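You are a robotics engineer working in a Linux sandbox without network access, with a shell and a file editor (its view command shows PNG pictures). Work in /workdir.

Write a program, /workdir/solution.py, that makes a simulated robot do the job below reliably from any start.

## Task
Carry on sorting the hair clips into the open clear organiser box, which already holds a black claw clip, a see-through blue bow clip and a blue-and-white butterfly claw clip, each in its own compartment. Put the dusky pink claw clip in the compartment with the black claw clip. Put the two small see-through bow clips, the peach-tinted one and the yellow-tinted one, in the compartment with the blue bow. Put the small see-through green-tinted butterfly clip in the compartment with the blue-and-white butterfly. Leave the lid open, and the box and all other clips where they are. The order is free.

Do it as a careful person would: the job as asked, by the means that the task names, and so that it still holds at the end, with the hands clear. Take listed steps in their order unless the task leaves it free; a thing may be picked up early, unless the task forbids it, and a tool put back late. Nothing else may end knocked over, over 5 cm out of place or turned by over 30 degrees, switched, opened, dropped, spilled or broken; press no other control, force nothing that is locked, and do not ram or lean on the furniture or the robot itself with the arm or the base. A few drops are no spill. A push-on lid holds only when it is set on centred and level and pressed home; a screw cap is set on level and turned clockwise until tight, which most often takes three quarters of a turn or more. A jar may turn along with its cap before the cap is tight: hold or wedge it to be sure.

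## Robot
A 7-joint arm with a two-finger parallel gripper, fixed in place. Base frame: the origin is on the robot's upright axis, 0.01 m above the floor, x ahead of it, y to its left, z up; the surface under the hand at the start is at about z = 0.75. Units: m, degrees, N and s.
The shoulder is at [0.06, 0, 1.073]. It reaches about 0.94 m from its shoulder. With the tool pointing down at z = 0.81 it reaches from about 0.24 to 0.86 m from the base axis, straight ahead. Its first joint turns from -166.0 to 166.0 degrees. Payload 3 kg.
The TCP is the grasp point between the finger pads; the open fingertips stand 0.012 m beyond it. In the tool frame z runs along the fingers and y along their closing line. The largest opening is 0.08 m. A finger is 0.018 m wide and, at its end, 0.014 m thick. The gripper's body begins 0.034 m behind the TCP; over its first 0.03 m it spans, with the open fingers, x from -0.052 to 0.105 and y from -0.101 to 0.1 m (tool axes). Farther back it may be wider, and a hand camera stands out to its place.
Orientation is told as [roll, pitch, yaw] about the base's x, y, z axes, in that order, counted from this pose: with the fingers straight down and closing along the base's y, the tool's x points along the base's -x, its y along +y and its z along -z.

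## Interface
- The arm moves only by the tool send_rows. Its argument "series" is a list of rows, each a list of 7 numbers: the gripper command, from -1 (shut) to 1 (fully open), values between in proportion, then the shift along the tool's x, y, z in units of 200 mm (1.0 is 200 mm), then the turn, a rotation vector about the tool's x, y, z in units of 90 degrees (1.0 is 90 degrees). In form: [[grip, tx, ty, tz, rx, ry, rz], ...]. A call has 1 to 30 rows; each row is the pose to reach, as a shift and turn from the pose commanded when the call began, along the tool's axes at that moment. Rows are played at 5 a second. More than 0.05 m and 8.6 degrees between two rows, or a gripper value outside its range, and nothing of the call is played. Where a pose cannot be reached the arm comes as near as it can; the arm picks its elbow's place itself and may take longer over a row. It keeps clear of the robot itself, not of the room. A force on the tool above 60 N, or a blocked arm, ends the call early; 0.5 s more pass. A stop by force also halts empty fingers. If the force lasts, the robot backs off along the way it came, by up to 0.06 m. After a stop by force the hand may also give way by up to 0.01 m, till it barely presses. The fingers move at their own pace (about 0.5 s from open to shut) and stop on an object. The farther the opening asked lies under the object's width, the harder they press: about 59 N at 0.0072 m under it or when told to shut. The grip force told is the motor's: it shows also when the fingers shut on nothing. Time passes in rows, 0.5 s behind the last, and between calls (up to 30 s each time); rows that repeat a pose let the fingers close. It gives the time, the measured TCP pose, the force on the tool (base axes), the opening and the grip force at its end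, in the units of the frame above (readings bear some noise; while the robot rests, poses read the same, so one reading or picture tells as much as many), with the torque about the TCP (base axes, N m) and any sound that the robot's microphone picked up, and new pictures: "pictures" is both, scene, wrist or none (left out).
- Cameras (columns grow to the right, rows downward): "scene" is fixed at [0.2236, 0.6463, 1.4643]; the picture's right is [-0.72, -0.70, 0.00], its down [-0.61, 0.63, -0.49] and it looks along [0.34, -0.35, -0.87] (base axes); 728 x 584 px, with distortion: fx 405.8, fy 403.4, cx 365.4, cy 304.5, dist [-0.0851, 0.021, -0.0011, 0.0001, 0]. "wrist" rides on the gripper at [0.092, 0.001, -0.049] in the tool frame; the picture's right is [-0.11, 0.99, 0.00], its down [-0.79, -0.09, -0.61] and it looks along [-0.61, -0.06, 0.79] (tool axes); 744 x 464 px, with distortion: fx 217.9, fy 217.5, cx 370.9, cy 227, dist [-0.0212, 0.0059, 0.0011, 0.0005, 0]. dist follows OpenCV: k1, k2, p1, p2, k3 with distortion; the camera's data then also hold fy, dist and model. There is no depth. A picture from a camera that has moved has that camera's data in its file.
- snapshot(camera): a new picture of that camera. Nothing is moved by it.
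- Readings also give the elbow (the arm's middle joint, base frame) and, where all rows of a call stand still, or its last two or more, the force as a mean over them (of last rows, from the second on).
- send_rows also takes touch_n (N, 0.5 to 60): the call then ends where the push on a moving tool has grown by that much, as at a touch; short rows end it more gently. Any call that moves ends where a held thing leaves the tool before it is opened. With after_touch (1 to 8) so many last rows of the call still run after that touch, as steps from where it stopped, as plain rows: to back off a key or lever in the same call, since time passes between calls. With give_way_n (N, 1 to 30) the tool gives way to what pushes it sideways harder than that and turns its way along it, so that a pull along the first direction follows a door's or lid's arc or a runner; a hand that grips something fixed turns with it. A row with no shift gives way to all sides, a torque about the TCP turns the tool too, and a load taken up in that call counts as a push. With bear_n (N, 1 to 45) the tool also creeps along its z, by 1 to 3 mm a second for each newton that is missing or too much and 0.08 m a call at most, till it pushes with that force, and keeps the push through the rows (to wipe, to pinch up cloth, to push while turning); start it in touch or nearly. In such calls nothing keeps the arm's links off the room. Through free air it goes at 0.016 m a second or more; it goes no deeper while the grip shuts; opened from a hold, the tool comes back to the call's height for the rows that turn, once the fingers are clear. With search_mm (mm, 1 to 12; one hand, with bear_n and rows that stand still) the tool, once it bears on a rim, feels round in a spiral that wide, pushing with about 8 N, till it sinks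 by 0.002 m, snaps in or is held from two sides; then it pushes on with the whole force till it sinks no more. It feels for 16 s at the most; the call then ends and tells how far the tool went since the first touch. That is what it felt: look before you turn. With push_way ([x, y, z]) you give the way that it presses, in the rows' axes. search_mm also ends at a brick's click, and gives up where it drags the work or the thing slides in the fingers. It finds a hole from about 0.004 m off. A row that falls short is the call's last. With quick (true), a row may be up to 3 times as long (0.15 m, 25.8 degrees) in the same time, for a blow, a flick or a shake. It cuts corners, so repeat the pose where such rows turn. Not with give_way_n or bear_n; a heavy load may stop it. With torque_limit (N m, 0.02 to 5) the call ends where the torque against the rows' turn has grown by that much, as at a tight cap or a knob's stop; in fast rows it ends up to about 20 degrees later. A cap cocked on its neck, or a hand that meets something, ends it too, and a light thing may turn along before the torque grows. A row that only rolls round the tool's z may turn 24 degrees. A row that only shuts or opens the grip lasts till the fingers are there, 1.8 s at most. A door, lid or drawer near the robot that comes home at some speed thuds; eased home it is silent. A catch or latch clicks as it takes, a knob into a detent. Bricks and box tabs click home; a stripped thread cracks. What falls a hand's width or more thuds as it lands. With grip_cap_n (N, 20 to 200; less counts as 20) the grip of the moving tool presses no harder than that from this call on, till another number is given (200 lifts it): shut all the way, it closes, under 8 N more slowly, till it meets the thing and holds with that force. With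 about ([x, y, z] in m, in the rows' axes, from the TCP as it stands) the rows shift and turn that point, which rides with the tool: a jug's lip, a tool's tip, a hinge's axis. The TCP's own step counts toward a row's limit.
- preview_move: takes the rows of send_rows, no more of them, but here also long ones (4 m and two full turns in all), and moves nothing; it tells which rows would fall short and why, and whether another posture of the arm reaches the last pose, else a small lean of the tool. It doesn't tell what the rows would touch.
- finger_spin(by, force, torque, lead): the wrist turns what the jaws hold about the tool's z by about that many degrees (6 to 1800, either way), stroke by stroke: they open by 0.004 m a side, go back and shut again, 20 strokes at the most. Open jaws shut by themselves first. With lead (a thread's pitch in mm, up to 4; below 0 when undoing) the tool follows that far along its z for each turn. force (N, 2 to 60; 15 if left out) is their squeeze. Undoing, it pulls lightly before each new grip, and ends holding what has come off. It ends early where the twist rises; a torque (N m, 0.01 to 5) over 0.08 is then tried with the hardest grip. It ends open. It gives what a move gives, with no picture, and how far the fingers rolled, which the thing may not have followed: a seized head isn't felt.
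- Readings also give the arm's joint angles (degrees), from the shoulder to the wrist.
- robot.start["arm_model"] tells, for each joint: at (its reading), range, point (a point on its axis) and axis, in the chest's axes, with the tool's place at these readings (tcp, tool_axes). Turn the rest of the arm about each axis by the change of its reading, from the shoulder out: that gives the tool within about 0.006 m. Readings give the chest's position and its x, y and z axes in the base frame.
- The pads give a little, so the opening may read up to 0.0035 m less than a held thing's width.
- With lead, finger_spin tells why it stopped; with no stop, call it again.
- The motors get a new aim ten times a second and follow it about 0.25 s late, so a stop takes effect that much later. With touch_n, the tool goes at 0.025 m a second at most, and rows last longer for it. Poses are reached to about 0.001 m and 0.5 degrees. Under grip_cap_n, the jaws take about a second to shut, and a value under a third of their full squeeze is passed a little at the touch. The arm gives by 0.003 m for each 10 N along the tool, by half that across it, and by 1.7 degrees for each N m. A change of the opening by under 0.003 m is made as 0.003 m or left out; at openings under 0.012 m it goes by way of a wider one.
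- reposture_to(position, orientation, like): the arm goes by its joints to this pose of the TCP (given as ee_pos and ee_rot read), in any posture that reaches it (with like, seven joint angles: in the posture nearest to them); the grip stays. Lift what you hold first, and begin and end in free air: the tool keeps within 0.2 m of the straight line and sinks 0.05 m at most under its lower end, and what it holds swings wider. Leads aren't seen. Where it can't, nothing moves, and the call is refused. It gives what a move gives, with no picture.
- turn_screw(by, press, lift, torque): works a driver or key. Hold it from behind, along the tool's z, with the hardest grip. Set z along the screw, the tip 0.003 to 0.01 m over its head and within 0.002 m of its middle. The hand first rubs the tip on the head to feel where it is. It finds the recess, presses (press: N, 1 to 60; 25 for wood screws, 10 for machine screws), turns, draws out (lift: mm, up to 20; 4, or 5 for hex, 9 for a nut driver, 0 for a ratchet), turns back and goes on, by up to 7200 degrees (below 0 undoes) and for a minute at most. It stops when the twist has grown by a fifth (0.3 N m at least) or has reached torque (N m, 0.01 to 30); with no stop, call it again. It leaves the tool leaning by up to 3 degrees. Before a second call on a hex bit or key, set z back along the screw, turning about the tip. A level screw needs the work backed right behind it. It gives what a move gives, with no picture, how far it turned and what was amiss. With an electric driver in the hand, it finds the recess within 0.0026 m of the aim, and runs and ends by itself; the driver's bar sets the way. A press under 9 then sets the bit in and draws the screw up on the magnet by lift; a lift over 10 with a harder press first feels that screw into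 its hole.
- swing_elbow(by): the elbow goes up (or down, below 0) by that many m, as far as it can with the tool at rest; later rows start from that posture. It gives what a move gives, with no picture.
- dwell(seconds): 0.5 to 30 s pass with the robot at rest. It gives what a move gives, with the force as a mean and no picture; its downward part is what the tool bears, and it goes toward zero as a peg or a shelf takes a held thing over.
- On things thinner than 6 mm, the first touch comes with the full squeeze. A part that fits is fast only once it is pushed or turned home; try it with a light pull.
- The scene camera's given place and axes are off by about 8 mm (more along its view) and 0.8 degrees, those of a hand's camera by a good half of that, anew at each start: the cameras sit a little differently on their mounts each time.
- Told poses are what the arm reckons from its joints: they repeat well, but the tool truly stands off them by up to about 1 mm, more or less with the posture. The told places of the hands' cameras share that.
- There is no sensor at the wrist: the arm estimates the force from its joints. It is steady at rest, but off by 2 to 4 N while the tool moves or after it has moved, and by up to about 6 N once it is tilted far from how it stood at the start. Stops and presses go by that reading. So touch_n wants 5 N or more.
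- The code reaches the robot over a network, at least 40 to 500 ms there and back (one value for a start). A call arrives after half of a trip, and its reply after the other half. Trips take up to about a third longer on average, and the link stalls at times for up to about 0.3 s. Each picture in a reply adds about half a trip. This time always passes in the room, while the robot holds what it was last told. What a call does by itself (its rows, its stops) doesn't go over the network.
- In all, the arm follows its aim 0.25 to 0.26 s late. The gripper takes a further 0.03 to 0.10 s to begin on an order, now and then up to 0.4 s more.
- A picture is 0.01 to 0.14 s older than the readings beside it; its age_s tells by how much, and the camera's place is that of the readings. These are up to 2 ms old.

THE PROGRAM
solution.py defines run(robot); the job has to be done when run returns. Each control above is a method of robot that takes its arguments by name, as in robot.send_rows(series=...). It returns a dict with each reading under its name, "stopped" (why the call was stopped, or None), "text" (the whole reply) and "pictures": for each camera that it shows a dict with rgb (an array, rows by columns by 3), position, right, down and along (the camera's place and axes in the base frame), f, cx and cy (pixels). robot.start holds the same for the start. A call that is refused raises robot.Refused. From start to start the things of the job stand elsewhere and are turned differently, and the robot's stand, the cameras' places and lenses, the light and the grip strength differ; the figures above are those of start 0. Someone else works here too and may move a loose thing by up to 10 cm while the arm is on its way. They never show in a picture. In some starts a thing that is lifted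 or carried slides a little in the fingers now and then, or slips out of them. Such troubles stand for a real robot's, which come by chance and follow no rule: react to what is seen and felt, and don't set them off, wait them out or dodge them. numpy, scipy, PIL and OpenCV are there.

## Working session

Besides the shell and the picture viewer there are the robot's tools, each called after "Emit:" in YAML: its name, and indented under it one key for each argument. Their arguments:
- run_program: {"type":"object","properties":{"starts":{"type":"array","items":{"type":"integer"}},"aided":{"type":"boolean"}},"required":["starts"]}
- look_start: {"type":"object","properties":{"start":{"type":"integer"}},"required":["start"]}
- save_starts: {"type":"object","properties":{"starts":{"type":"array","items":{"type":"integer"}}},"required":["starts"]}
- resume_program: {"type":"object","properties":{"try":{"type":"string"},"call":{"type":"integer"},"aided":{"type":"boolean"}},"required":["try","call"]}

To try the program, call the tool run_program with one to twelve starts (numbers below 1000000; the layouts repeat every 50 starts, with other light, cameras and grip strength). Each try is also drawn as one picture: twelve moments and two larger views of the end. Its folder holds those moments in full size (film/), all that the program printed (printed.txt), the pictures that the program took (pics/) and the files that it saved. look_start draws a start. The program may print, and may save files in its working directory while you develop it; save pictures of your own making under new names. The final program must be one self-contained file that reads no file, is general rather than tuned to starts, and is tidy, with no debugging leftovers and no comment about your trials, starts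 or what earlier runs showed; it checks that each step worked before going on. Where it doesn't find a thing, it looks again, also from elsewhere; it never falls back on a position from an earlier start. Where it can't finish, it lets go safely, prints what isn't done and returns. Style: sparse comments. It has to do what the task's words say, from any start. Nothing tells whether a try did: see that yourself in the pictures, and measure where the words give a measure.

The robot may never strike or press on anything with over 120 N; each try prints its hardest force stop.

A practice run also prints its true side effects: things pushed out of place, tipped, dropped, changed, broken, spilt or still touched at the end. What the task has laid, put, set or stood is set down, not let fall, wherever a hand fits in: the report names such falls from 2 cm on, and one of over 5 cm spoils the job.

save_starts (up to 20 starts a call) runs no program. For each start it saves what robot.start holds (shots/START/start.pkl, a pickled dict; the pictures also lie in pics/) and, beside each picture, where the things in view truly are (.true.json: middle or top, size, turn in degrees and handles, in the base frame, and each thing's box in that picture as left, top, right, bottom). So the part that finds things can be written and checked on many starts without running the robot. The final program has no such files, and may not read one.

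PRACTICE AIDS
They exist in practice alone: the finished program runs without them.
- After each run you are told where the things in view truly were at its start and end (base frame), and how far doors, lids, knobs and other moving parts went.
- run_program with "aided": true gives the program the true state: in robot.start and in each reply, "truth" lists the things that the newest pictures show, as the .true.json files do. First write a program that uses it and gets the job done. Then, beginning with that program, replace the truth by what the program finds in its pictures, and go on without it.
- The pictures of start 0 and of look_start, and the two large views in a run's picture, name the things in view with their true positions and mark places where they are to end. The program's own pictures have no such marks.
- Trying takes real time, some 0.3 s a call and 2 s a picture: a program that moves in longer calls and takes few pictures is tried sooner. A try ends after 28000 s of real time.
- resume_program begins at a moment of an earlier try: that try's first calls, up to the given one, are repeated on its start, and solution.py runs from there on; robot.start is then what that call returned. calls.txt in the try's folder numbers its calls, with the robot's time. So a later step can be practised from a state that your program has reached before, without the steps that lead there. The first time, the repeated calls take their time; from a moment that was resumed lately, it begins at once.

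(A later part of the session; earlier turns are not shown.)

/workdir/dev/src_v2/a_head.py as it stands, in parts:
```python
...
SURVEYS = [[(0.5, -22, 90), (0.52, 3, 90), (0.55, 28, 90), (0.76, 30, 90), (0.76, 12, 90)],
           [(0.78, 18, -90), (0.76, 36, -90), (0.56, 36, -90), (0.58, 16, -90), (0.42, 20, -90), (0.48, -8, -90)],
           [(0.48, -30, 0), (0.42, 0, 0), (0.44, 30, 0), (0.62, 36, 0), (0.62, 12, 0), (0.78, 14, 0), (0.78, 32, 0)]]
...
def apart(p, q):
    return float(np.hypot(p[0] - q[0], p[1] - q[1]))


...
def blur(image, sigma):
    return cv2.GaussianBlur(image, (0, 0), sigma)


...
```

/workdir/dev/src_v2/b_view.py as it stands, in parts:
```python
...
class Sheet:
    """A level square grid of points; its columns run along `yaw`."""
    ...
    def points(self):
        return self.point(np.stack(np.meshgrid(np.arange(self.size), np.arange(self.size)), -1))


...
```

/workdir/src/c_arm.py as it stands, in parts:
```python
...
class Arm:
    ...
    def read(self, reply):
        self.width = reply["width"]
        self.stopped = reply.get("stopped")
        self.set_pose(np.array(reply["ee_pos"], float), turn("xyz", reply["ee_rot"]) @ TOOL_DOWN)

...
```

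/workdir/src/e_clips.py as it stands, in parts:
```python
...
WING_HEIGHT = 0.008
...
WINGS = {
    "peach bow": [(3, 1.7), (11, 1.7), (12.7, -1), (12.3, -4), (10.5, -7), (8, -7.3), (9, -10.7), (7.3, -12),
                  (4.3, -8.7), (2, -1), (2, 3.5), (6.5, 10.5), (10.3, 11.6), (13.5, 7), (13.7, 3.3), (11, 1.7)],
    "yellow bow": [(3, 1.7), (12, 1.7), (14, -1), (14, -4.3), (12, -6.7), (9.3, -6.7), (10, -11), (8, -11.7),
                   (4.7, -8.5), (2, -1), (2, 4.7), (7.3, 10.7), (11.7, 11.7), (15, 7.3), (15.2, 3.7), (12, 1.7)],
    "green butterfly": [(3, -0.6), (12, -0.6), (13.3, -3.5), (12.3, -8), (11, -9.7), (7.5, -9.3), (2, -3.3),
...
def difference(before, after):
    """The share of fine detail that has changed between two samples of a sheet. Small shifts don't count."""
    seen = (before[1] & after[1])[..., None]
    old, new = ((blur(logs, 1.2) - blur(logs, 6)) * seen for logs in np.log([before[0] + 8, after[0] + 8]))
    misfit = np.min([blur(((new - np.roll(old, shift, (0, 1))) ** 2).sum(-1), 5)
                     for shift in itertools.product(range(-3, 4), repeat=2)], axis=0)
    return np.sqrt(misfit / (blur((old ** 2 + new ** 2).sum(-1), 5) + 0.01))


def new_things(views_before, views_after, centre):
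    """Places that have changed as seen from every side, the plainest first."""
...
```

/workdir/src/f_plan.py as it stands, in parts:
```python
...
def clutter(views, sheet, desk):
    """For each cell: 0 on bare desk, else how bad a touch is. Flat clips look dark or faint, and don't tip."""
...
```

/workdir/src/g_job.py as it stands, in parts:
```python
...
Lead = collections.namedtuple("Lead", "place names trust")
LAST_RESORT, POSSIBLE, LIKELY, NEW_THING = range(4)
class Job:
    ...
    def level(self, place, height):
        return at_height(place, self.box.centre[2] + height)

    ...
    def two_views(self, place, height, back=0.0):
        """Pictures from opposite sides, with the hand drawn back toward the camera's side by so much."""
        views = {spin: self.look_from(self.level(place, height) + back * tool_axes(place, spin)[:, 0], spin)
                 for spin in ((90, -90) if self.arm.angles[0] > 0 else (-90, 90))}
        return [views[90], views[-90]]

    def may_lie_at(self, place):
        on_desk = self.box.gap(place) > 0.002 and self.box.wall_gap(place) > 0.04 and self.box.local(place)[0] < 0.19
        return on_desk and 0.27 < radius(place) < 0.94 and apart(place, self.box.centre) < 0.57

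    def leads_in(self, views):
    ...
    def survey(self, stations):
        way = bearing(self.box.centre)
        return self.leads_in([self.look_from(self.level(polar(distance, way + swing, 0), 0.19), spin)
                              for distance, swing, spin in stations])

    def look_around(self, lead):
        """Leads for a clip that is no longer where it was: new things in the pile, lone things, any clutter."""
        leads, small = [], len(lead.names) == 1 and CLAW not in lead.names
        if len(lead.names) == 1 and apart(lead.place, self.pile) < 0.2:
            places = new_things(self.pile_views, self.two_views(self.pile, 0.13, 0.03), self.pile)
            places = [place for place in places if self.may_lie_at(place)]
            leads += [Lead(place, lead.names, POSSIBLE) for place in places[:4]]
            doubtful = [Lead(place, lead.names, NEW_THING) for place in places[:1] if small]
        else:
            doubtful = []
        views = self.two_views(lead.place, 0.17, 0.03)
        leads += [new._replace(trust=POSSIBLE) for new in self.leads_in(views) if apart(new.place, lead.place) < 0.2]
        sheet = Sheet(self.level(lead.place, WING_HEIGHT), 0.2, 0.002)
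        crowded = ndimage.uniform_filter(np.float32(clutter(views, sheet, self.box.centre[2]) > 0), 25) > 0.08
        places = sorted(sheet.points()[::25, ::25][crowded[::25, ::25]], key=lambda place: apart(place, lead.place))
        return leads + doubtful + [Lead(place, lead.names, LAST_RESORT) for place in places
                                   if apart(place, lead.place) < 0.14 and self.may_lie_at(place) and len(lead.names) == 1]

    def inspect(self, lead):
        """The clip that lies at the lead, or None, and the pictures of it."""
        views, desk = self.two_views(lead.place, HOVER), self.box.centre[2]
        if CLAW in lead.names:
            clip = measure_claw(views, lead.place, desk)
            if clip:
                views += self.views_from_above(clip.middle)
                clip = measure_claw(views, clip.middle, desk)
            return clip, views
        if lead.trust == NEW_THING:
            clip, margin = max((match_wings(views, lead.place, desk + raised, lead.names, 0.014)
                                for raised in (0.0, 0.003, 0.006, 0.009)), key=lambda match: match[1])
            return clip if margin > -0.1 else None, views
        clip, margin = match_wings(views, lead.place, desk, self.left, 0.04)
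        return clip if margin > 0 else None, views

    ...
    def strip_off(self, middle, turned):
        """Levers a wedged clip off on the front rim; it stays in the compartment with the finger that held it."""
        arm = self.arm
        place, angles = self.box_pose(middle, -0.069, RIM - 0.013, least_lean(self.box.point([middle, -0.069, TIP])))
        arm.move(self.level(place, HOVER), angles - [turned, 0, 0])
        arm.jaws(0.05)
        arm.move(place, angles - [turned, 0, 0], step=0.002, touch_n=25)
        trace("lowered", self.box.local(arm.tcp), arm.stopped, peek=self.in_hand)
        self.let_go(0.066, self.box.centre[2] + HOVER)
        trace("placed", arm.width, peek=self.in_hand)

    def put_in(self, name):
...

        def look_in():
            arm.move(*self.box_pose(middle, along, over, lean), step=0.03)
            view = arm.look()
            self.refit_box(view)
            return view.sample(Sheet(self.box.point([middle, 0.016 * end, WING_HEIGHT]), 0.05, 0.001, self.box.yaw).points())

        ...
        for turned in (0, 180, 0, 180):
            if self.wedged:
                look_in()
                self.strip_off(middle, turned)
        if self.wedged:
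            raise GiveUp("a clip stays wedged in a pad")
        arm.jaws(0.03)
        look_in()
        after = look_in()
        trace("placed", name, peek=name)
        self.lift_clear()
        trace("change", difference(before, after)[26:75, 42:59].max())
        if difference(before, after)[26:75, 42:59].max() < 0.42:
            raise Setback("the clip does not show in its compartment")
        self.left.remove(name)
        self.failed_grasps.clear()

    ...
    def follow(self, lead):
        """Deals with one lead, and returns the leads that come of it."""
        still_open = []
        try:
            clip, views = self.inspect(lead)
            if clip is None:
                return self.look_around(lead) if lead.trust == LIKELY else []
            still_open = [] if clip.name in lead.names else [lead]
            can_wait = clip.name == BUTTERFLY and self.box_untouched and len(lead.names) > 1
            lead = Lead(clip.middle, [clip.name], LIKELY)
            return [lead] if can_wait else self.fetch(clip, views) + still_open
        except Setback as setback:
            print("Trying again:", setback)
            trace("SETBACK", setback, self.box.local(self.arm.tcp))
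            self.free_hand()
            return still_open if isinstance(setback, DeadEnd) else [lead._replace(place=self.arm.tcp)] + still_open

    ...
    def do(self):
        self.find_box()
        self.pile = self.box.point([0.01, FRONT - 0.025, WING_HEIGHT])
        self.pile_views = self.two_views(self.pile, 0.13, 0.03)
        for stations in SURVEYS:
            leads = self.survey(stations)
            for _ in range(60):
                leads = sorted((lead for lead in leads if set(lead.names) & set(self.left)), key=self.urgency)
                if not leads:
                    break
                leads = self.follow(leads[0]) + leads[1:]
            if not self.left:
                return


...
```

```bash
cd /workdir && python3 - <<'E'
def sub(fn,a,b):
    s=open(fn).read(); assert s.count(a)==1,(fn,a,s.count(a)); open(fn,'w').write(s.replace(a,b))
def between(fn,a,b,new):
    s=open(fn).read(); i=s.index(a); j=s.index(b,i) if b else len(s); open(fn,'w').write(s[:i]+new+s[j:])
f='src/g_job.py'
sub(f,'RIM - 0.013','RIM - 0.018')
sub(f,'''        look_in()
        after = look_in()''','''        after = look_in()''')
between(f,'    def look_around','    def inspect','''    def new_in_pile(self):
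        places = new_things(self.pile_views, self.two_views(self.pile, 0.13, 0.03), self.pile)
        return [place for place in places if self.may_lie_at(place)]

    def look_around(self, lead):
        """Leads for a clip that is no longer where it was: new things in the pile, lone things, any clutter."""
        leads, known = [], len(lead.names) == 1
        if known and apart(lead.place, self.pile) < 0.25:
            leads += [Lead(place, lead.names, POSSIBLE) for place in self.new_in_pile()[:4]]
        views = self.two_views(lead.place, 0.17, 0.03)
        leads += [new._replace(trust=POSSIBLE) for new in self.leads_in(views) if apart(new.place, lead.place) < 0.2]
        sheet = Sheet(self.level(lead.place, WING_HEIGHT), 0.2, 0.002)
        crowded = ndimage.uniform_filter(np.float32(clutter(views, sheet, self.box.centre[2]) > 0), 25) > 0.08
        places = sorted(sheet.points()[::25, ::25][crowded[::25, ::25]], key=lambda place: apart(place, lead.place))
        return leads + [Lead(place, lead.names, LAST_RESORT) for place in places
                        if known and apart(place, lead.place) < 0.14 and self.may_lie_at(place)]

    def searches(self):
        """Ever more thorough ones. Last, what is new in the pile may pass with a poor match."""
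        for stations in SURVEYS:
            yield self.survey(stations)
        for name in list(self.left):
            yield self.look_around(Lead(self.pile, [name], LIKELY))
        yield [Lead(place, list(WINGS), NEW_THING) for place in self.new_in_pile()[:2]]

''')
sub(f,'''desk + raised, lead.names, 0.014)''','''desk + raised, self.left, 0.014)''')
sub(f,'''            lead = Lead(clip.middle, [clip.name], LIKELY)
''','''            lead = Lead(clip.middle, [clip.name], max(lead.trust, LIKELY))
''')
sub(f,'''if lead.trust == LIKELY else []''','''if lead.trust >= LIKELY else []''')
sub(f,'''        for stations in SURVEYS:
            leads = self.survey(stations)
            for _''','''        for leads in self.searches():
            for _''')
sub('src/e_clips.py','''    return np.sqrt(misfit / (blur((old ** 2 + new ** 2).sum(-1), 5) + 0.01))''','''    was, now = (blur((detail ** 2).sum(-1), 5) for detail in (old, new))
    return np.sqrt(np.minimum(misfit, 2 * now) / (was + now + 0.01))''')
sub('src/e_clips.py','The share of fine detail that has changed between two samples of a sheet.','The share of fine detail that is new in the later of two samples of a sheet.')
E
for d in runs/01[67]_* runs/022_*; do echo -n "$(basename $d | cut -c10-): "; grep -E " (lowered|placed) [a-z]" $d/state.txt | sed -E 's/.* (lowered|placed) (..).*\| blue +([-0-9]+) ([-0-9]+) ([-0-9]+) y([-0-9]+) t([0-9]+).*/\2:\7/; s/.* (lowered|placed) (..).*/\2:?/' | tr '\n' ' '; echo; done; grep -E " (lowered|placed) [a-z]" runs/017_start128/state.txt | sed -E 's/the force on the tool changed[^|]*//' | cut -c1-230; ./build.sh dev
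```

```text
0: pe:0 pe:0 ye:0 ye:1 gr:1 gr:1 pi:2 pi:31 
13: ye:0 ye:0 gr:1 gr:17 pi:27 pi:27 pe:27 pe:27 
22: pe:0 pe:0 ye:0 ye:1 gr:1 gr:12 pi:31 pi:27 
60: pe:0 pe:0 ye:0 ye:14 gr:27 gr:27 pi:27 pi:27 
62: pe:0 pe:10 ye:29 ye:28 gr:28 gr:28 pi:28 pi:27 
101: pe:0 pe:0 gr:0 gr:0 
104: pe:0 pe:0 ye:2 ye:27 gr:27 gr:27 pi:27 pi:27 
107: pe:0 pe:0 ye:32 ye:32 
114: ye:1 ye:27 gr:27 gr:28 pi:28 pi:28 
115: pe:0 pe:0 ye:0 ye:1 gr:1 gr:31 pi:31 pi:30 
117: pe:0 pe:0 ye:0 ye:0 gr:0 gr:1 pi:10 pi:31 
118: pe:0 pe:1 ye:31 ye:27 gr:27 gr:27 pi:27 pi:27 
121: pe:0 pe:1 ye:1 ye:1 ye:27 ye:27 
124: pe:0 pe:0 ye:0 ye:0 gr:0 gr:1 pi:27 pi:27 
125: pe:0 pe:0 ye:0 ye:0 gr:1 gr:1 pi:17 pi:28 
128: pe:0 pe:0 ye:0 ye:1 gr:1 gr:1 pi:1 pi:41 
129: pe:0 pe:0 ye:0 ye:1 gr:1 gr:1 pi:1 pi:31 
104: pe:0 pe:27 ye:27 ye:27 gr:27 gr:27 pi:27 pi:28 
124: pe:0 pe:27 ye:27 ye:27 gr:27 gr:27 pi:27 pi:27 
129: pe:0 pe:31 gr:31 gr:27 ye:27 ye:27 pi:27 pi:27 
  83 p19 lowered peach bow [-0.0000 -0.0035 0.0207] 0.0239 None | inhand [-0.  0.  7.] y-0 t1 | clear -1 -3 27 y1 t0 | blue  -20 19 11 y-2 t0 | peach -19 -4 26 y-0 t1
  86 p21 placed peach bow | clear -1 -3 27 y1 t0 | blue  -19 18 11 y-2 t0 | peach -18 -8 9 y-10 t0
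 122 p26 lowered yellow bow [0.0000 -0.0061 0.0294] 0.0312 None | inhand [1. 0. 9.] y-0 t12 | clear -1 -3 27 y0 t0 | blue  -19 18 11 y-3 t0 | yello -17 -6 33 y89 t12
 125 p28 placed yellow bow | clear -1 -3 27 y0 t0 | blue  -19 18 11 y-3 t1 | yello -18 -28 10 y4 t20
 156 p33 lowered green butterfly [-0.0000 -0.0135 0.0376] 0.0203 None | inhand [ 1. -0.  7.] y0 t0 | clear -1 -3 27 y0 t0 | blue  -19 17 11 y-3 t1 | green 57 -13 43 y0 t0
 159 p35 placed green butterfly | clear -1 -3 27 y0 t0 | blue  -19 17 11 y-3 t1 | green 53 -18 9 y-49 t41
 191 p42 lowered pink claw [-0.0000 -0.0072 0.0339] 0.0356 None | inhand [ 1. -0. 19.] y-6 t104 | clear -1 -3 27 y0 t0 | blue  -19 18 11 y-3 t1 | pink  -93 -7 27 y84 t104
 194 p44 placed pink claw | clear -1 -3 27 y0 t0 | blue  -21 25 15 y-26 t41 | pink  -92 -12 9 y86 t104
1189 solution.py
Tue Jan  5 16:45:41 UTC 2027
```

Emit:
run_program:
  starts: [107,114,118,125,121,101,128,52,55,58,59,61]
  aided: true

```text
start 107: the program ran to its end; ended at 691 s after 375 calls; force stops 0; side effects: none; picture: runs/023_start107/film.png
truly, at the start (base frame, m): pink claw hair clip middle [0.622, 0.243, 0.774], turned -24.0 degrees; organiser box first compartment top [0.703, 0.153, 0.771], turned -65.0 degrees; peach bow hair clip middle [0.53, 0.243, 0.774], turned 23.0 degrees; organiser box third compartment top [0.735, 0.085, 0.771], turned -65.0 degrees; green butterfly hair clip middle [0.713, 0.458, 0.774], turned 156.0 degrees; organiser box fifth compartment top [0.766, 0.017, 0.771], turned -65.0 degrees; yellow bow hair clip middle [0.662, 0.365, 0.774], turned -15.0 degrees; silver bow hair clip middle [0.509, -0.059, 0.775], turned -67.0 degrees; cream spotted bow hair clip middle [0.521, -0.015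, 0.777], turned 3.0 degrees; white plush rabbit middle [0.581, -0.174, 0.785]; pink bear hair clip middle [0.545, 0.018, 0.776], turned -85.0 degrees; long pale pink hair clip middle [0.567, 0.0, 0.774], turned 4.0 degrees; blue flat hair clip middle [0.597, -0.069, 0.769], turned 166.0 degrees; pink flat hair clip jaw middle [0.609, -0.064, 0.78], turned to -0.0 degrees (shut 0.0, open 26.0); blue flat hair clip jaw middle [0.605, -0.071, 0.773], turned to -0.0 degrees (shut 0.0, open 26.0); pink flat hair clip middle [0.604, -0.06, 0.774], turned 144.0 degrees
truly, at the end (base frame, m): pink claw hair clip middle [0.691, 0.145, 0.777], turned 21.0 degrees; organiser box first compartment top [0.703, 0.152, 0.771], turned -65.0 degrees; peach bow hair clip middle [0.704, 0.073, 0.778], turned 121.0 degrees; organiser box third compartment top [0.735, 0.084, 0.771], turned -65.0 degrees; green butterfly hair clip middle [0.713, 0.458, 0.774], turned 156.0 degrees; organiser box fifth compartment top [0.766, 0.016, 0.771], turned -65.0 degrees; yellow bow hair clip middle [0.73, 0.08, 0.777], turned -60.0 degrees; lilac flower hair clip middle [0.596, 0.0, 0.781], turned 15.0 degrees; frosted flat hair clip jaw middle [0.644, -0.008, 0.773], turned to -0.0 degrees (shut 0.0, open 26.0); pink flat hair clip jaw middle [0.609, -0.064, 0.78], turned to -0.0 degrees (shut 0.0, open 26.0); frosted flat hair clip middle [0.643, -0.016, 0.769], turned -98.0 degrees; pink flat hair clip middle [0.604, -0.06, 0.774], turned 144.0 degrees; blue star hair clip middle [0.582, 0.027, 0.775], turned -96.0 degrees; black flat hair clip middle [0.596, 0.043, 0.776], turned -36.0 degrees; black flat hair clip jaw middle [0.592, 0.05, 0.779], turned to -0.0 degrees (shut 0.0, open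 26.0); blue flat hair clip jaw middle [0.605, -0.071, 0.773], turned to -0.0 degrees (shut 0.0, open 26.0)
truly, parts that move: pink flat hair clip jaw turns from 0 (shut) to 26 (open) degrees: -0 at the start, -0 to -0 on the way, -0 at the end; blue flat hair clip jaw turns from 0 (shut) to 26 (open) degrees: -0 at the start, -0 to -0 on the way, -0 at the end; pink plush hair clip jaw turns from 0 (shut) to 24 (open) degrees: -0 at the start, -0 to -0 on the way, -0 at the end; blue butterfly claw hair clip jaw turns from 0 (shut) to 52 (open) degrees: -0 at the start, -0 to -0 on the way, -0 at the end; blue bow hair clip jaw turns from 0 (shut) to 24 (open) degrees: -0 at the start, -0 to -0 on the way, -0 at the end; yellow box handle turns from 0 (shut) to 90 (open) degrees: 0.3 at the start, 0.3 to 0.3 on the way, 0.3 at the end; black claw hair clip jaw turns from 0 (shut) to 52 (open) degrees: -0 at the start, -0 to -0 on the way, -0 at the end; organiser box lid turns from 0 (shut) to 194 (open) degrees: 194 at the start, 194 to 194 on the way, 194 at the end
Trying again: the clip has slipped out
Trying again: the clip has slipped out
Not done: the green butterfly clip was not seen to end in its compartment.

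start 114: the program ran to its end; ended at 308 s after 156 calls; force stops 0; side effects: green butterfly hair clip was let fall 3 cm into its place; picture: runs/023_start114/film.png
truly, at the start (base frame, m): pink claw hair clip middle [0.644, 0.373, 0.759], turned -34.0 degrees; organiser box first compartment top [0.769, 0.288, 0.756], turned -96.0 degrees; peach bow hair clip middle [0.591, 0.363, 0.759], turned -90.0 degrees; organiser box third compartment top [0.762, 0.213, 0.756], turned -96.0 degrees; green butterfly hair clip middle [0.611, 0.541, 0.759], turned 53.0 degrees; organiser box fifth compartment top [0.755, 0.139, 0.756], turned -96.0 degrees; yellow bow hair clip middle [0.693, 0.591, 0.759], turned 46.0 degrees; silver bow hair clip middle [0.53, 0.101, 0.76], turned -83.0 degrees; cream spotted bow hair clip middle [0.527, 0.142, 0.762], turned -1.0 degrees; white plush rabbit middle [0.577, -0.02, 0.77]; pink bear hair clip middle [0.553, 0.174, 0.761], turned -89.0 degrees; long pale pink hair clip middle [0.574, 0.154, 0.759], turned 1.0 degrees; pink flat hair clip jaw middle [0.615, 0.071, 0.765], turned to -0.0 degrees (shut 0.0, open 26.0); pink flat hair clip middle [0.609, 0.075, 0.759], turned 149.0 degrees; lilac flower hair clip middle [0.603, 0.153, 0.766], turned 12.0 degrees; blue flat hair clip jaw middle [0.611, 0.064, 0.758], turned to -0.0 degrees (shut 0.0, open 26.0)
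truly, at the end (base frame, m): pink claw hair clip middle [0.759, 0.287, 0.762], turned -12.0 degrees; organiser box first compartment top [0.769, 0.288, 0.756], turned -95.0 degrees; peach bow hair clip middle [0.758, 0.211, 0.762], turned -134.0 degrees; organiser box third compartment top [0.762, 0.213, 0.756], turned -95.0 degrees; green butterfly hair clip middle [0.735, 0.138, 0.762], turned -164.0 degrees; organiser box fifth compartment top [0.755, 0.138, 0.756], turned -95.0 degrees; yellow bow hair clip middle [0.732, 0.218, 0.764], turned 113.0 degrees; pink claw hair clip jaw middle [0.759, 0.29, 0.776], turned to -0.0 degrees (shut 0.0, open 52.0); black claw hair clip jaw middle [0.797, 0.285, 0.77], turned to -0.0 degrees (shut 0.0, open 52.0); black claw hair clip middle [0.795, 0.285, 0.761], turned -95.0 degrees; blue bow hair clip middle [0.78, 0.213, 0.769], turned -104.0 degrees; clear organiser box middle [0.757, 0.195, 0.78], turned -95.0 degrees; yellow bow hair clip jaw middle [0.735, 0.219, 0.759], turned to -0.0 degrees (shut 0.0, open 24.0); yellow box handle middle [0.839, 0.187, 0.784], turned to 0.4 degrees (shut 0.0, open 90.0); organiser box lid middle [0.864, 0.184, 0.784], turned to 194.0 degrees (shut 0.0, open 194.0); blue butterfly claw hair clip jaw middle [0.77, 0.136, 0.779], turned to -0.0 degrees (shut 0.0, open 52.0)
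truly, parts that move: pink flat hair clip jaw turns from 0 (shut) to 26 (open) degrees: -0 at the start, -0 to -0 on the way, -0 at the end; blue flat hair clip jaw turns from 0 (shut) to 26 (open) degrees: -0 at the start, -0 to -0 on the way, -0 at the end; pink plush hair clip jaw turns from 0 (shut) to 24 (open) degrees: -0 at the start, -0 to -0 on the way, -0 at the end; blue butterfly claw hair clip jaw turns from 0 (shut) to 52 (open) degrees: -0 at the start, -0 to -0 on the way, -0 at the end; frosted flat hair clip jaw turns from 0 (shut) to 26 (open) degrees: -0 at the start, -0 to -0 on the way, -0 at the end; yellow box handle turns from 0 (shut) to 90 (open) degrees: 0.3 at the start, 0.3 to 0.4 on the way, 0.4 at the end; organiser box lid turns from 0 (shut) to 194 (open) degrees: 194 at the start, 194 to 194 on the way, 194 at the end; black claw hair clip jaw turns from 0 (shut) to 52 (open) degrees: -0 at the start, -0 to -0 on the way, -0 at the end

start 118: the program ran to its end; ended at 310 s after 178 calls; force stops 0; side effects: none; picture: runs/023_start118/film.png
truly, at the start (base frame, m): pink claw hair clip middle [0.545, 0.578, 0.774], turned 10.0 degrees; organiser box first compartment top [0.662, 0.516, 0.77], turned -38.0 degrees; peach bow hair clip middle [0.556, 0.323, 0.774], turned 154.0 degrees; organiser box third compartment top [0.721, 0.47, 0.77], turned -38.0 degrees; green butterfly hair clip middle [0.457, 0.744, 0.774], turned 124.0 degrees; organiser box fifth compartment top [0.78, 0.423, 0.77], turned -38.0 degrees; yellow bow hair clip middle [0.338, 0.559, 0.774], turned 64.0 degrees; clear shell hair clip middle [0.462, 0.526, 0.774], turned -37.0 degrees; pink claw hair clip jaw middle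 [0.544, 0.581, 0.787], turned to -0.0 degrees (shut 0.0, open 52.0); frosted flat hair clip jaw middle [0.6, 0.42, 0.773], turned to -0.0 degrees (shut 0.0, open 26.0); pink bear hair clip middle [0.61, 0.335, 0.775], turned -45.0 degrees; black flat hair clip jaw middle [0.624, 0.394, 0.777], turned to -0.0 degrees (shut 0.0, open 26.0); black flat hair clip middle [0.631, 0.392, 0.773], turned -3.0 degrees; blue star hair clip middle [0.631, 0.365, 0.774], turned -56.0 degrees; blue star hair clip jaw middle [0.629, 0.364, 0.769], turned to -0.0 degrees (shut 0.0, open 24.0); cream spotted bow hair clip middle [0.612, 0.294, 0.776], turned 43.0 degrees
truly, at the end (base frame, m): pink claw hair clip middle [0.666, 0.515, 0.789], turned 124.0 degrees; organiser box first compartment top [0.661, 0.512, 0.77], turned -41.0 degrees; peach bow hair clip middle [0.72, 0.46, 0.777], turned 123.0 degrees; organiser box third compartment top [0.718, 0.463, 0.77], turned -41.0 degrees; green butterfly hair clip middle [0.763, 0.4, 0.775], turned -80.0 degrees; organiser box fifth compartment top [0.775, 0.414, 0.77], turned -41.0 degrees; yellow bow hair clip middle [0.704, 0.447, 0.778], turned 121.0 degrees; pink claw hair clip jaw middle [0.654, 0.507, 0.789], turned to -0.0 degrees (shut 0.0, open 52.0); black claw hair clip jaw middle [0.68, 0.534, 0.785], turned to -0.0 degrees (shut 0.0, open 52.0); black claw hair clip middle [0.679, 0.533, 0.776], turned -42.0 degrees; blue bow hair clip middle [0.729, 0.479, 0.783], turned -50.0 degrees; clear organiser box middle [0.73, 0.449, 0.795], turned -41.0 degrees; yellow box handle middle [0.784, 0.512, 0.799], turned to 0.3 degrees (shut 0.0, open 90.0); yellow bow hair clip jaw middle [0.707, 0.449, 0.773], turned to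 -0.0 degrees (shut 0.0, open 24.0); organiser box lid middle [0.8, 0.53, 0.799], turned to 194.0 degrees (shut 0.0, open 194.0); frosted flat hair clip jaw middle [0.6, 0.42, 0.773], turned to -0.0 degrees (shut 0.0, open 26.0)
truly, parts that move: pink claw hair clip jaw turns from 0 (shut) to 52 (open) degrees: -0 at the start, -0 to -0 on the way, -0 at the end; frosted flat hair clip jaw turns from 0 (shut) to 26 (open) degrees: -0 at the start, -0 to -0 on the way, -0 at the end; black flat hair clip jaw turns from 0 (shut) to 26 (open) degrees: -0 at the start, -0 to -0 on the way, -0 at the end; blue star hair clip jaw turns from 0 (shut) to 24 (open) degrees: -0 at the start, -0 to -0 on the way, -0 at the end; black claw hair clip jaw turns from 0 (shut) to 52 (open) degrees: -0 at the start, -0 to -0 on the way, -0 at the end; silver bow hair clip jaw turns from 0 (shut) to 24 (open) degrees: -0 at the start, -0 to -0 on the way, -0 at the end; cream spotted bow hair clip jaw turns from 0 (shut) to 24 (open) degrees: -0 at the start, -0 to -0 on the way, -0 at the end; white plush rabbit hair clip jaw turns from 0 (shut) to 24 (open) degrees: -0 at the start, -0 to -0 on the way, -0 at the end
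Trying again: the clip has slipped out

start 125: the program ran to its end; ended at 286 s after 174 calls; force stops 0; side effects: green butterfly hair clip was let fall 3 cm into its place; picture: runs/023_start125/film.png
truly, at the start (base frame, m): pink claw hair clip middle [0.655, 0.46, 0.767], turned -16.0 degrees; organiser box first compartment top [0.738, 0.373, 0.764], turned -88.0 degrees; peach bow hair clip middle [0.512, 0.529, 0.768], turned -5.0 degrees; organiser box third compartment top [0.741, 0.299, 0.764], turned -88.0 degrees; green butterfly hair clip middle [0.557, 0.43, 0.768], turned 107.0 degrees; organiser box fifth compartment top [0.744, 0.224, 0.764], turned -88.0 degrees; yellow bow hair clip middle [0.699, 0.632, 0.768], turned 31.0 degrees; silver bow hair clip middle [0.53, 0.183, 0.768], turned -1.0 degrees; white plush rabbit middle [0.598, 0.066, 0.778]; cream spotted bow hair clip middle [0.536, 0.224, 0.77], turned 3.0 degrees; pink flat hair clip jaw middle [0.602, 0.173, 0.773], turned to -0.0 degrees (shut 0.0, open 26.0); pink flat hair clip middle [0.596, 0.169, 0.767], turned -145.0 degrees; blue flat hair clip jaw middle [0.607, 0.166, 0.767], turned to -0.0 degrees (shut 0.0, open 26.0); blue flat hair clip middle [0.602, 0.159, 0.762], turned -122.0 degrees; pink plush hair clip jaw middle [0.688, 0.088, 0.795], turned to -0.0 degrees (shut 0.0, open 24.0); pink bear hair clip middle [0.56, 0.257, 0.769], turned -85.0 degrees
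truly, at the end (base frame, m): pink claw hair clip middle [0.726, 0.371, 0.77], turned -6.0 degrees; organiser box first compartment top [0.737, 0.374, 0.764], turned -87.0 degrees; peach bow hair clip middle [0.73, 0.299, 0.771], turned -93.0 degrees; organiser box third compartment top [0.74, 0.299, 0.764], turned -87.0 degrees; yellow bow hair clip middle [0.735, 0.301, 0.78], turned -27.0 degrees; pink claw hair clip jaw middle [0.726, 0.374, 0.784], turned to -0.0 degrees (shut 0.0, open 52.0); black claw hair clip jaw middle [0.761, 0.375, 0.778], turned to -0.0 degrees (shut 0.0, open 52.0); black claw hair clip middle [0.759, 0.375, 0.77], turned -90.0 degrees; blue bow hair clip middle [0.759, 0.301, 0.777], turned -91.0 degrees; yellow bow hair clip jaw middle [0.732, 0.298, 0.776], turned to -0.0 degrees (shut 0.0, open 24.0); clear organiser box middle [0.738, 0.28, 0.789], turned -87.0 degrees; yellow box handle middle [0.821, 0.284, 0.792], turned to 0.3 degrees (shut 0.0, open 90.0); organiser box lid middle [0.845, 0.285, 0.793], turned to 194.0 degrees (shut 0.0, open 194.0); frosted flat hair clip jaw middle [0.644, 0.289, 0.767], turned to -0.0 degrees (shut 0.0, open 26.0); blue butterfly claw hair clip jaw middle [0.759, 0.224, 0.788], turned to -0.0 degrees (shut 0.0, open 52.0); frosted flat hair clip middle [0.645, 0.281, 0.762], turned -83.0 degrees
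truly, parts that move: pink flat hair clip jaw turns from 0 (shut) to 26 (open) degrees: -0 at the start, -0 to -0 on the way, -0 at the end; blue flat hair clip jaw turns from 0 (shut) to 26 (open) degrees: -0 at the start, -0 to -0 on the way, -0 at the end; pink plush hair clip jaw turns from 0 (shut) to 24 (open) degrees: -0 at the start, -0 to -0 on the way, -0 at the end; blue butterfly claw hair clip jaw turns from 0 (shut) to 52 (open) degrees: -0 at the start, -0 to -0 on the way, -0 at the end; yellow box handle turns from 0 (shut) to 90 (open) degrees: 0.3 at the start, 0.3 to 0.3 on the way, 0.3 at the end; organiser box lid turns from 0 (shut) to 194 (open) degrees: 194 at the start, 194 to 194 on the way, 194 at the end; frosted flat hair clip jaw turns from 0 (shut) to 26 (open) degrees: -0 at the start, -0 to -0 on the way, -0 at the end; black claw hair clip jaw turns from 0 (shut) to 52 (open) degrees: -0 at the start, -0 to -0 on the way, -0 at the end
Trying again: the clip has slipped out

start 121: the program ran to its end; ended at 240 s after 150 calls; force stops 0; side effects: green butterfly hair clip was let fall 2 cm into its place; picture: runs/023_start121/film.png
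truly, at the start (base frame, m): pink claw hair clip middle [0.709, 0.295, 0.764], turned -23.0 degrees; organiser box first compartment top [0.798, 0.199, 0.761], turned -84.0 degrees; peach bow hair clip middle [0.653, 0.303, 0.764], turned -80.0 degrees; organiser box third compartment top [0.806, 0.125, 0.761], turned -84.0 degrees; green butterfly hair clip middle [0.677, 0.223, 0.764], turned -16.0 degrees; organiser box fifth compartment top [0.814, 0.05, 0.761], turned -84.0 degrees; yellow bow hair clip middle [0.507, 0.055, 0.764], turned 127.0 degrees; silver bow hair clip middle [0.571, 0.024, 0.765], turned -40.0 degrees; cream spotted bow hair clip middle [0.57, 0.077, 0.767], turned -6.0 degrees; pink bear hair clip middle [0.599, 0.106, 0.766], turned -95.0 degrees; white plush rabbit middle [0.603, -0.09, 0.775]; long pale pink hair clip middle [0.617, 0.084, 0.764], turned -5.0 degrees; white plush rabbit hair clip middle [0.604, -0.09, 0.763], turned -27.0 degrees; lilac flower hair clip middle [0.646, 0.08, 0.771], turned 6.0 degrees; blue star hair clip middle [0.636, 0.109, 0.765], turned -105.0 degrees; pink flat hair clip middle [0.655, 0.04, 0.764], turned 153.0 degrees
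truly, at the end (base frame, m): pink claw hair clip middle [0.788, 0.197, 0.767], turned 0.0 degrees; organiser box first compartment top [0.798, 0.2, 0.761], turned -84.0 degrees; peach bow hair clip middle [0.795, 0.13, 0.767], turned -7.0 degrees; organiser box third compartment top [0.806, 0.125, 0.761], turned -84.0 degrees; green butterfly hair clip middle [0.79, 0.046, 0.768], turned 74.0 degrees; organiser box fifth compartment top [0.814, 0.05, 0.761], turned -84.0 degrees; yellow bow hair clip middle [0.792, 0.116, 0.77], turned -177.0 degrees; pink claw hair clip jaw middle [0.788, 0.199, 0.781], turned to -0.0 degrees (shut 0.0, open 52.0); black claw hair clip jaw middle [0.823, 0.202, 0.775], turned to -0.0 degrees (shut 0.0, open 52.0); black claw hair clip middle [0.821, 0.202, 0.766], turned -85.0 degrees; blue bow hair clip middle [0.824, 0.128, 0.774], turned -93.0 degrees; clear organiser box middle [0.805, 0.106, 0.785], turned -84.0 degrees; yellow bow hair clip jaw middle [0.791, 0.119, 0.765], turned to -0.0 degrees (shut 0.0, open 24.0); yellow box handle middle [0.887, 0.114, 0.789], turned to 0.3 degrees (shut 0.0, open 90.0); organiser box lid middle [0.912, 0.117, 0.789], turned to 194.0 degrees (shut 0.0, open 194.0); frosted flat hair clip jaw middle [0.694, 0.135, 0.763], turned to -0.0 degrees (shut 0.0, open 26.0)
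truly, parts that move: pink flat hair clip jaw turns from 0 (shut) to 26 (open) degrees: -0 at the start, -0 to -0 on the way, -0 at the end; blue flat hair clip jaw turns from 0 (shut) to 26 (open) degrees: -0 at the start, -0 to -0 on the way, -0 at the end; pink plush hair clip jaw turns from 0 (shut) to 24 (open) degrees: -0 at the start, -0 to -0 on the way, -0 at the end; black flat hair clip jaw turns from 0 (shut) to 26 (open) degrees: -0 at the start, -0 to -0 on the way, -0 at the end; pink claw hair clip jaw turns from 0 (shut) to 52 (open) degrees: -0 at the start, -0 to -0 on the way, -0 at the end; frosted flat hair clip jaw turns from 0 (shut) to 26 (open) degrees: -0 at the start, -0 to -0 on the way, -0 at the end; pink bear hair clip jaw turns from 0 (shut) to 24 (open) degrees: -0 at the start, -0 to -0 on the way, -0 at the end; blue star hair clip jaw turns from 0 (shut) to 24 (open) degrees: -0 at the start, -0 to -0 on the way, -0 at the end
Trying again: the fingers met something on the way down

start 101: the program ran to its end; ended at 256 s after 157 calls; force stops 0; side effects: green butterfly hair clip was let fall 2 cm into its place; picture: runs/023_start101/film.png
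truly, at the start (base frame, m): pink claw hair clip middle [0.665, 0.307, 0.767], turned -18.0 degrees; organiser box first compartment top [0.78, 0.216, 0.764], turned -101.0 degrees; peach bow hair clip middle [0.475, 0.373, 0.768], turned -5.0 degrees; organiser box third compartment top [0.767, 0.142, 0.764], turned -101.0 degrees; green butterfly hair clip middle [0.624, 0.462, 0.768], turned -116.0 degrees; organiser box fifth compartment top [0.753, 0.068, 0.764], turned -101.0 degrees; yellow bow hair clip middle [0.505, 0.237, 0.768], turned -149.0 degrees; silver bow hair clip middle [0.471, 0.054, 0.768], turned -20.0 degrees; cream spotted bow hair clip middle [0.524, 0.079, 0.77], turned -5.0 degrees; pink bear hair clip middle [0.552, 0.11, 0.769], turned -92.0 degrees; white plush rabbit middle [0.565, -0.086, 0.778]; long pale pink hair clip middle [0.572, 0.089, 0.767], turned -2.0 degrees; lilac flower hair clip middle [0.601, 0.086, 0.774], turned 9.0 degrees; blue star hair clip middle [0.588, 0.114, 0.768], turned -103.0 degrees; pink flat hair clip jaw middle [0.626, 0.012, 0.773], turned to -0.0 degrees (shut 0.0, open 26.0); pink flat hair clip middle [0.619, 0.011, 0.768], turned -176.0 degrees
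truly, at the end (base frame, m): pink claw hair clip middle [0.761, 0.217, 0.77], turned -16.0 degrees; organiser box first compartment top [0.78, 0.216, 0.764], turned -101.0 degrees; peach bow hair clip middle [0.74, 0.144, 0.769], turned -132.0 degrees; organiser box third compartment top [0.767, 0.142, 0.764], turned -101.0 degrees; green butterfly hair clip middle [0.727, 0.072, 0.772], turned -114.0 degrees; organiser box fifth compartment top [0.753, 0.068, 0.764], turned -101.0 degrees; yellow bow hair clip middle [0.763, 0.141, 0.769], turned -114.0 degrees; pink claw hair clip jaw middle [0.761, 0.22, 0.784], turned to -0.0 degrees (shut 0.0, open 52.0); black claw hair clip jaw middle [0.804, 0.211, 0.779], turned to -0.0 degrees (shut 0.0, open 52.0); black claw hair clip middle [0.802, 0.212, 0.77], turned -103.0 degrees; blue bow hair clip middle [0.785, 0.14, 0.777], turned -108.0 degrees; yellow bow hair clip jaw middle [0.762, 0.141, 0.775], turned to -0.0 degrees (shut 0.0, open 24.0); peach bow hair clip jaw middle [0.74, 0.144, 0.775], turned to -0.0 degrees (shut 0.0, open 24.0); clear organiser box middle [0.76, 0.124, 0.789], turned -101.0 degrees; yellow box handle middle [0.841, 0.109, 0.792], turned to 0.4 degrees (shut 0.0, open 90.0); organiser box lid middle [0.866, 0.104, 0.793], turned to 194.0 degrees (shut 0.0, open 194.0)
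truly, parts that move: pink flat hair clip jaw turns from 0 (shut) to 26 (open) degrees: -0 at the start, -0 to -0 on the way, -0 at the end; blue butterfly claw hair clip jaw turns from 0 (shut) to 52 (open) degrees: -0 at the start, -0 to -0 on the way, -0 at the end; frosted flat hair clip jaw turns from 0 (shut) to 26 (open) degrees: -0 at the start, -0 to -0 on the way, -0 at the end; pink plush hair clip jaw turns from 0 (shut) to 24 (open) degrees: -0 at the start, -0 to -0 on the way, -0 at the end; blue flat hair clip jaw turns from 0 (shut) to 26 (open) degrees: -0 at the start, -0 to -0 on the way, -0 at the end; yellow box handle turns from 0 (shut) to 90 (open) degrees: 0.3 at the start, 0.3 to 0.4 on the way, 0.4 at the end; organiser box lid turns from 0 (shut) to 194 (open) degrees: 194 at the start, 194 to 194 on the way, 194 at the end; black claw hair clip jaw turns from 0 (shut) to 52 (open) degrees: -0 at the start, -0 to -0 on the way, -0 at the end
Trying again: the clip has slipped out

start 128: the program ran to its end; ended at 206 s after 131 calls; force stops 0; side effects: yellow bow hair clip was let fall 5 cm into its place; picture: runs/023_start128/film.png
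truly, at the start (base frame, m): pink claw hair clip middle [0.729, 0.166, 0.756], turned -28.0 degrees; organiser box first compartment top [0.824, 0.047, 0.753], turned -104.0 degrees; peach bow hair clip middle [0.59, 0.311, 0.756], turned -133.0 degrees; organiser box third compartment top [0.805, -0.026, 0.753], turned -104.0 degrees; green butterfly hair clip middle [0.493, 0.111, 0.756], turned -96.0 degrees; organiser box fifth compartment top [0.786, -0.099, 0.753], turned -104.0 degrees; yellow bow hair clip middle [0.817, 0.335, 0.756], turned -73.0 degrees
truly, at the end (base frame, m): pink claw hair clip middle [0.811, 0.048, 0.759], turned -18.0 degrees; organiser box first compartment top [0.823, 0.047, 0.753], turned -104.0 degrees; peach bow hair clip middle [0.799, -0.027, 0.76], turned -117.0 degrees; organiser box third compartment top [0.805, -0.026, 0.753], turned -104.0 degrees; organiser box fifth compartment top [0.786, -0.099, 0.753], turned -104.0 degrees; yellow bow hair clip middle [0.775, -0.017, 0.759], turned -104.0 degrees; pink claw hair clip jaw middle [0.811, 0.051, 0.773], turned to -0.0 degrees (shut 0.0, open 52.0); black claw hair clip jaw middle [0.848, 0.04, 0.767], turned to -0.0 degrees (shut 0.0, open 52.0); black claw hair clip middle [0.846, 0.041, 0.758], turned -102.0 degrees; blue bow hair clip middle [0.824, -0.03, 0.766], turned -115.0 degrees; clear organiser box middle [0.797, -0.044, 0.777], turned -104.0 degrees; yellow box handle middle [0.877, -0.064, 0.781], turned to 0.4 degrees (shut 0.0, open 90.0); organiser box lid middle [0.901, -0.07, 0.781], turned to 194.0 degrees (shut 0.0, open 194.0); blue butterfly claw hair clip jaw middle [0.801, -0.103, 0.776], turned to -0.0 degrees (shut 0.0, open 52.0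); blue butterfly claw hair clip middle [0.8, -0.104, 0.763], turned -124.0 degrees; black flat hair clip jaw middle [0.662, 0.004, 0.755], turned to -0.0 degrees (shut 0.0, open 26.0)
truly, parts that move: pink claw hair clip jaw turns from 0 (shut) to 52 (open) degrees: -0 at the start, -0 to -0 on the way, -0 at the end; clear shell hair clip jaw turns from 0 (shut) to 24 (open) degrees: -0 at the start, -0 to -0 on the way, -0 at the end; black claw hair clip jaw turns from 0 (shut) to 52 (open) degrees: -0 at the start, -0 to -0 on the way, -0 at the end; black flat hair clip jaw turns from 0 (shut) to 26 (open) degrees: -0 at the start, -0 to -0 on the way, -0 at the end; lilac flower hair clip jaw turns from 0 (shut) to 24 (open) degrees: -0 at the start, -0 to -0 on the way, -0 at the end; blue butterfly claw hair clip jaw turns from 0 (shut) to 52 (open) degrees: -0 at the start, -0 to -0 on the way, -0 at the end; yellow box handle turns from 0 (shut) to 90 (open) degrees: 0.3 at the start, 0.3 to 0.4 on the way, 0.4 at the end; organiser box lid turns from 0 (shut) to 194 (open) degrees: 194 at the start, 194 to 194 on the way, 194 at the end

start 52: the program ran to its end; ended at 229 s after 131 calls; force stops 0; side effects: green butterfly hair clip was let fall 3 cm into its place; picture: runs/023_start52/film.png
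truly, at the start (base frame, m): pink claw hair clip middle [0.688, 0.414, 0.762], turned -27.0 degrees; organiser box first compartment top [0.795, 0.316, 0.759], turned -88.0 degrees; peach bow hair clip middle [0.613, 0.437, 0.763], turned -14.0 degrees; organiser box third compartment top [0.798, 0.241, 0.759], turned -88.0 degrees; green butterfly hair clip middle [0.613, 0.554, 0.763], turned -171.0 degrees; yellow bow hair clip middle [0.541, 0.504, 0.763], turned 131.0 degrees; pink bear hair clip middle [0.588, 0.222, 0.764], turned -90.0 degrees; cream spotted bow hair clip middle [0.56, 0.191, 0.765], turned -2.0 degrees; cream spotted bow hair clip jaw middle [0.557, 0.192, 0.759], turned to -0.0 degrees (shut 0.0, open 24.0); pink claw hair clip jaw middle [0.689, 0.417, 0.776], turned to -0.0 degrees (shut 0.0, open 52.0); blue star hair clip middle [0.621, 0.229, 0.762], turned -100.0 degrees; black flat hair clip jaw middle [0.643, 0.259, 0.762], turned to -0.0 degrees (shut 0.0, open 26.0); silver bow hair clip middle [0.563, 0.155, 0.763], turned -31.0 degrees; long pale pink hair clip middle [0.607, 0.202, 0.762], turned 0.0 degrees; black flat hair clip middle [0.647, 0.252, 0.757], turned -57.0 degrees
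truly, at the end (base frame, m): pink claw hair clip middle [0.786, 0.314, 0.771], turned 1.0 degrees; organiser box first compartment top [0.794, 0.316, 0.759], turned -88.0 degrees; peach bow hair clip middle [0.771, 0.244, 0.766], turned -102.0 degrees; organiser box third compartment top [0.797, 0.241, 0.759], turned -88.0 degrees; yellow bow hair clip middle [0.792, 0.242, 0.767], turned 89.0 degrees; pink claw hair clip jaw middle [0.779, 0.318, 0.783], turned to -0.0 degrees (shut 0.0, open 52.0); black claw hair clip jaw middle [0.817, 0.317, 0.773], turned to -0.0 degrees (shut 0.0, open 52.0); black claw hair clip middle [0.815, 0.317, 0.765], turned -91.0 degrees; blue bow hair clip middle [0.818, 0.243, 0.772], turned -102.0 degrees; clear organiser box middle [0.795, 0.223, 0.784], turned -88.0 degrees; blue bow hair clip jaw middle [0.819, 0.246, 0.766], turned to -0.0 degrees (shut 0.0, open 24.0); yellow bow hair clip jaw middle [0.795, 0.242, 0.762], turned to -0.0 degrees (shut 0.0, open 24.0); yellow box handle middle [0.877, 0.226, 0.787], turned to 0.3 degrees (shut 0.0, open 90.0); organiser box lid middle [0.902, 0.226, 0.788], turned to 194.0 degrees (shut 0.0, open 194.0); blue butterfly claw hair clip jaw middle [0.815, 0.166, 0.783], turned to -0.0 degrees (shut 0.0, open 52.0); black flat hair clip jaw middle [0.643, 0.259, 0.762], turned to -0.0 degrees (shut 0.0, open 26.0)
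truly, parts that move: cream spotted bow hair clip jaw turns from 0 (shut) to 24 (open) degrees: -0 at the start, -0 to -0 on the way, -0 at the end; pink claw hair clip jaw turns from 0 (shut) to 52 (open) degrees: -0 at the start, -0 to -0 on the way, -0 at the end; black flat hair clip jaw turns from 0 (shut) to 26 (open) degrees: -0 at the start, -0 to -0 on the way, -0 at the end; clear shell hair clip jaw turns from 0 (shut) to 24 (open) degrees: -0 at the start, -0 to -0 on the way, -0 at the end; pink bear hair clip jaw turns from 0 (shut) to 24 (open) degrees: -0 at the start, -0 to -0 on the way, -0 at the end; blue star hair clip jaw turns from 0 (shut) to 24 (open) degrees: -0 at the start, -0 to -0 on the way, -0 at the end; lilac flower hair clip jaw turns from 0 (shut) to 24 (open) degrees: -0 at the start, -0 to -0 on the way, -0 at the end; frosted flat hair clip jaw turns from 0 (shut) to 26 (open) degrees: -0 at the start, -0 to -0 on the way, -0 at the end

start 55: the program ran to its end; ended at 376 s after 220 calls; force stops 0; side effects: green butterfly hair clip was let fall 3 cm into its place; picture: runs/023_start55/film.png
truly, at the start (base frame, m): pink claw hair clip middle [0.635, 0.38, 0.771], turned -9.0 degrees; organiser box first compartment top [0.71, 0.307, 0.768], turned -81.0 degrees; peach bow hair clip middle [0.47, 0.425, 0.771], turned -74.0 degrees; organiser box third compartment top [0.723, 0.233, 0.768], turned -81.0 degrees; green butterfly hair clip middle [0.499, 0.213, 0.771], turned 1.0 degrees; organiser box fifth compartment top [0.735, 0.159, 0.768], turned -81.0 degrees; yellow bow hair clip middle [0.664, 0.637, 0.771], turned -167.0 degrees; pink bear hair clip middle [0.545, 0.178, 0.772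], turned -85.0 degrees; cream spotted bow hair clip middle [0.52, 0.145, 0.774], turned 5.0 degrees; cream spotted bow hair clip jaw middle [0.517, 0.147, 0.767], turned to -0.0 degrees (shut 0.0, open 24.0); black flat hair clip jaw middle [0.587, 0.206, 0.78], turned to -0.0 degrees (shut 0.0, open 26.0); blue star hair clip middle [0.58, 0.188, 0.771], turned -95.0 degrees; black flat hair clip middle [0.592, 0.202, 0.775], turned -33.0 degrees; long pale pink hair clip middle [0.566, 0.16, 0.771], turned 5.0 degrees; silver bow hair clip middle [0.498, 0.074, 0.772], turned -82.0 degrees; lilac flower hair clip middle [0.595, 0.162, 0.778], turned 16.0 degrees
truly, at the end (base frame, m): pink claw hair clip middle [0.696, 0.303, 0.774], turned 12.0 degrees; organiser box first compartment top [0.706, 0.307, 0.768], turned -80.0 degrees; peach bow hair clip middle [0.712, 0.23, 0.774], turned -87.0 degrees; organiser box third compartment top [0.72, 0.233, 0.768], turned -80.0 degrees; green butterfly hair clip middle [0.706, 0.157, 0.774], turned 2.0 degrees; organiser box fifth compartment top [0.733, 0.159, 0.768], turned -80.0 degrees; yellow bow hair clip middle [0.689, 0.227, 0.774], turned 113.0 degrees; pink claw hair clip jaw middle [0.695, 0.306, 0.787], turned to -0.0 degrees (shut 0.0, open 52.0); black claw hair clip jaw middle [0.732, 0.311, 0.782], turned to -0.0 degrees (shut 0.0, open 52.0); black claw hair clip middle [0.73, 0.311, 0.773], turned -79.0 degrees; blue bow hair clip middle [0.737, 0.238, 0.78], turned -89.0 degrees; clear organiser box middle [0.72, 0.214, 0.792], turned -80.0 degrees; yellow box handle middle [0.801, 0.228, 0.796], turned to 0.4 degrees (shut 0.0, open 90.0); organiser box lid middle [0.826, 0.233, 0.796], turned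 to 194.0 degrees (shut 0.0, open 194.0); frosted flat hair clip jaw middle [0.622, 0.211, 0.77], turned to -0.0 degrees (shut 0.0, open 26.0); blue butterfly claw hair clip jaw middle [0.748, 0.161, 0.791], turned to -0.0 degrees (shut 0.0, open 52.0)
truly, parts that move: cream spotted bow hair clip jaw turns from 0 (shut) to 24 (open) degrees: -0 at the start, -0 to -0 on the way, -0 at the end; black flat hair clip jaw turns from 0 (shut) to 26 (open) degrees: -0 at the start, -0 to -0 on the way, -0 at the end; pink claw hair clip jaw turns from 0 (shut) to 52 (open) degrees: -0 at the start, -0 to -0 on the way, -0 at the end; black claw hair clip jaw turns from 0 (shut) to 52 (open) degrees: -0 at the start, -0 to -0 on the way, -0 at the end; frosted flat hair clip jaw turns from 0 (shut) to 26 (open) degrees: -0 at the start, -0 to -0 on the way, -0 at the end; blue butterfly claw hair clip jaw turns from 0 (shut) to 52 (open) degrees: -0 at the start, -0 to -0 on the way, -0 at the end; yellow box handle turns from 0 (shut) to 90 (open) degrees: 0.3 at the start, 0.3 to 0.4 on the way, 0.4 at the end; organiser box lid turns from 0 (shut) to 194 (open) degrees: 194 at the start, 194 to 194 on the way, 194 at the end
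Trying again: the clip has slipped out
Trying again: the clip has slipped out

start 58: the program ran to its end; ended at 274 s after 143 calls; force stops 0; side effects: yellow bow hair clip was let fall 4 cm into its place; picture: runs/023_start58/film.png
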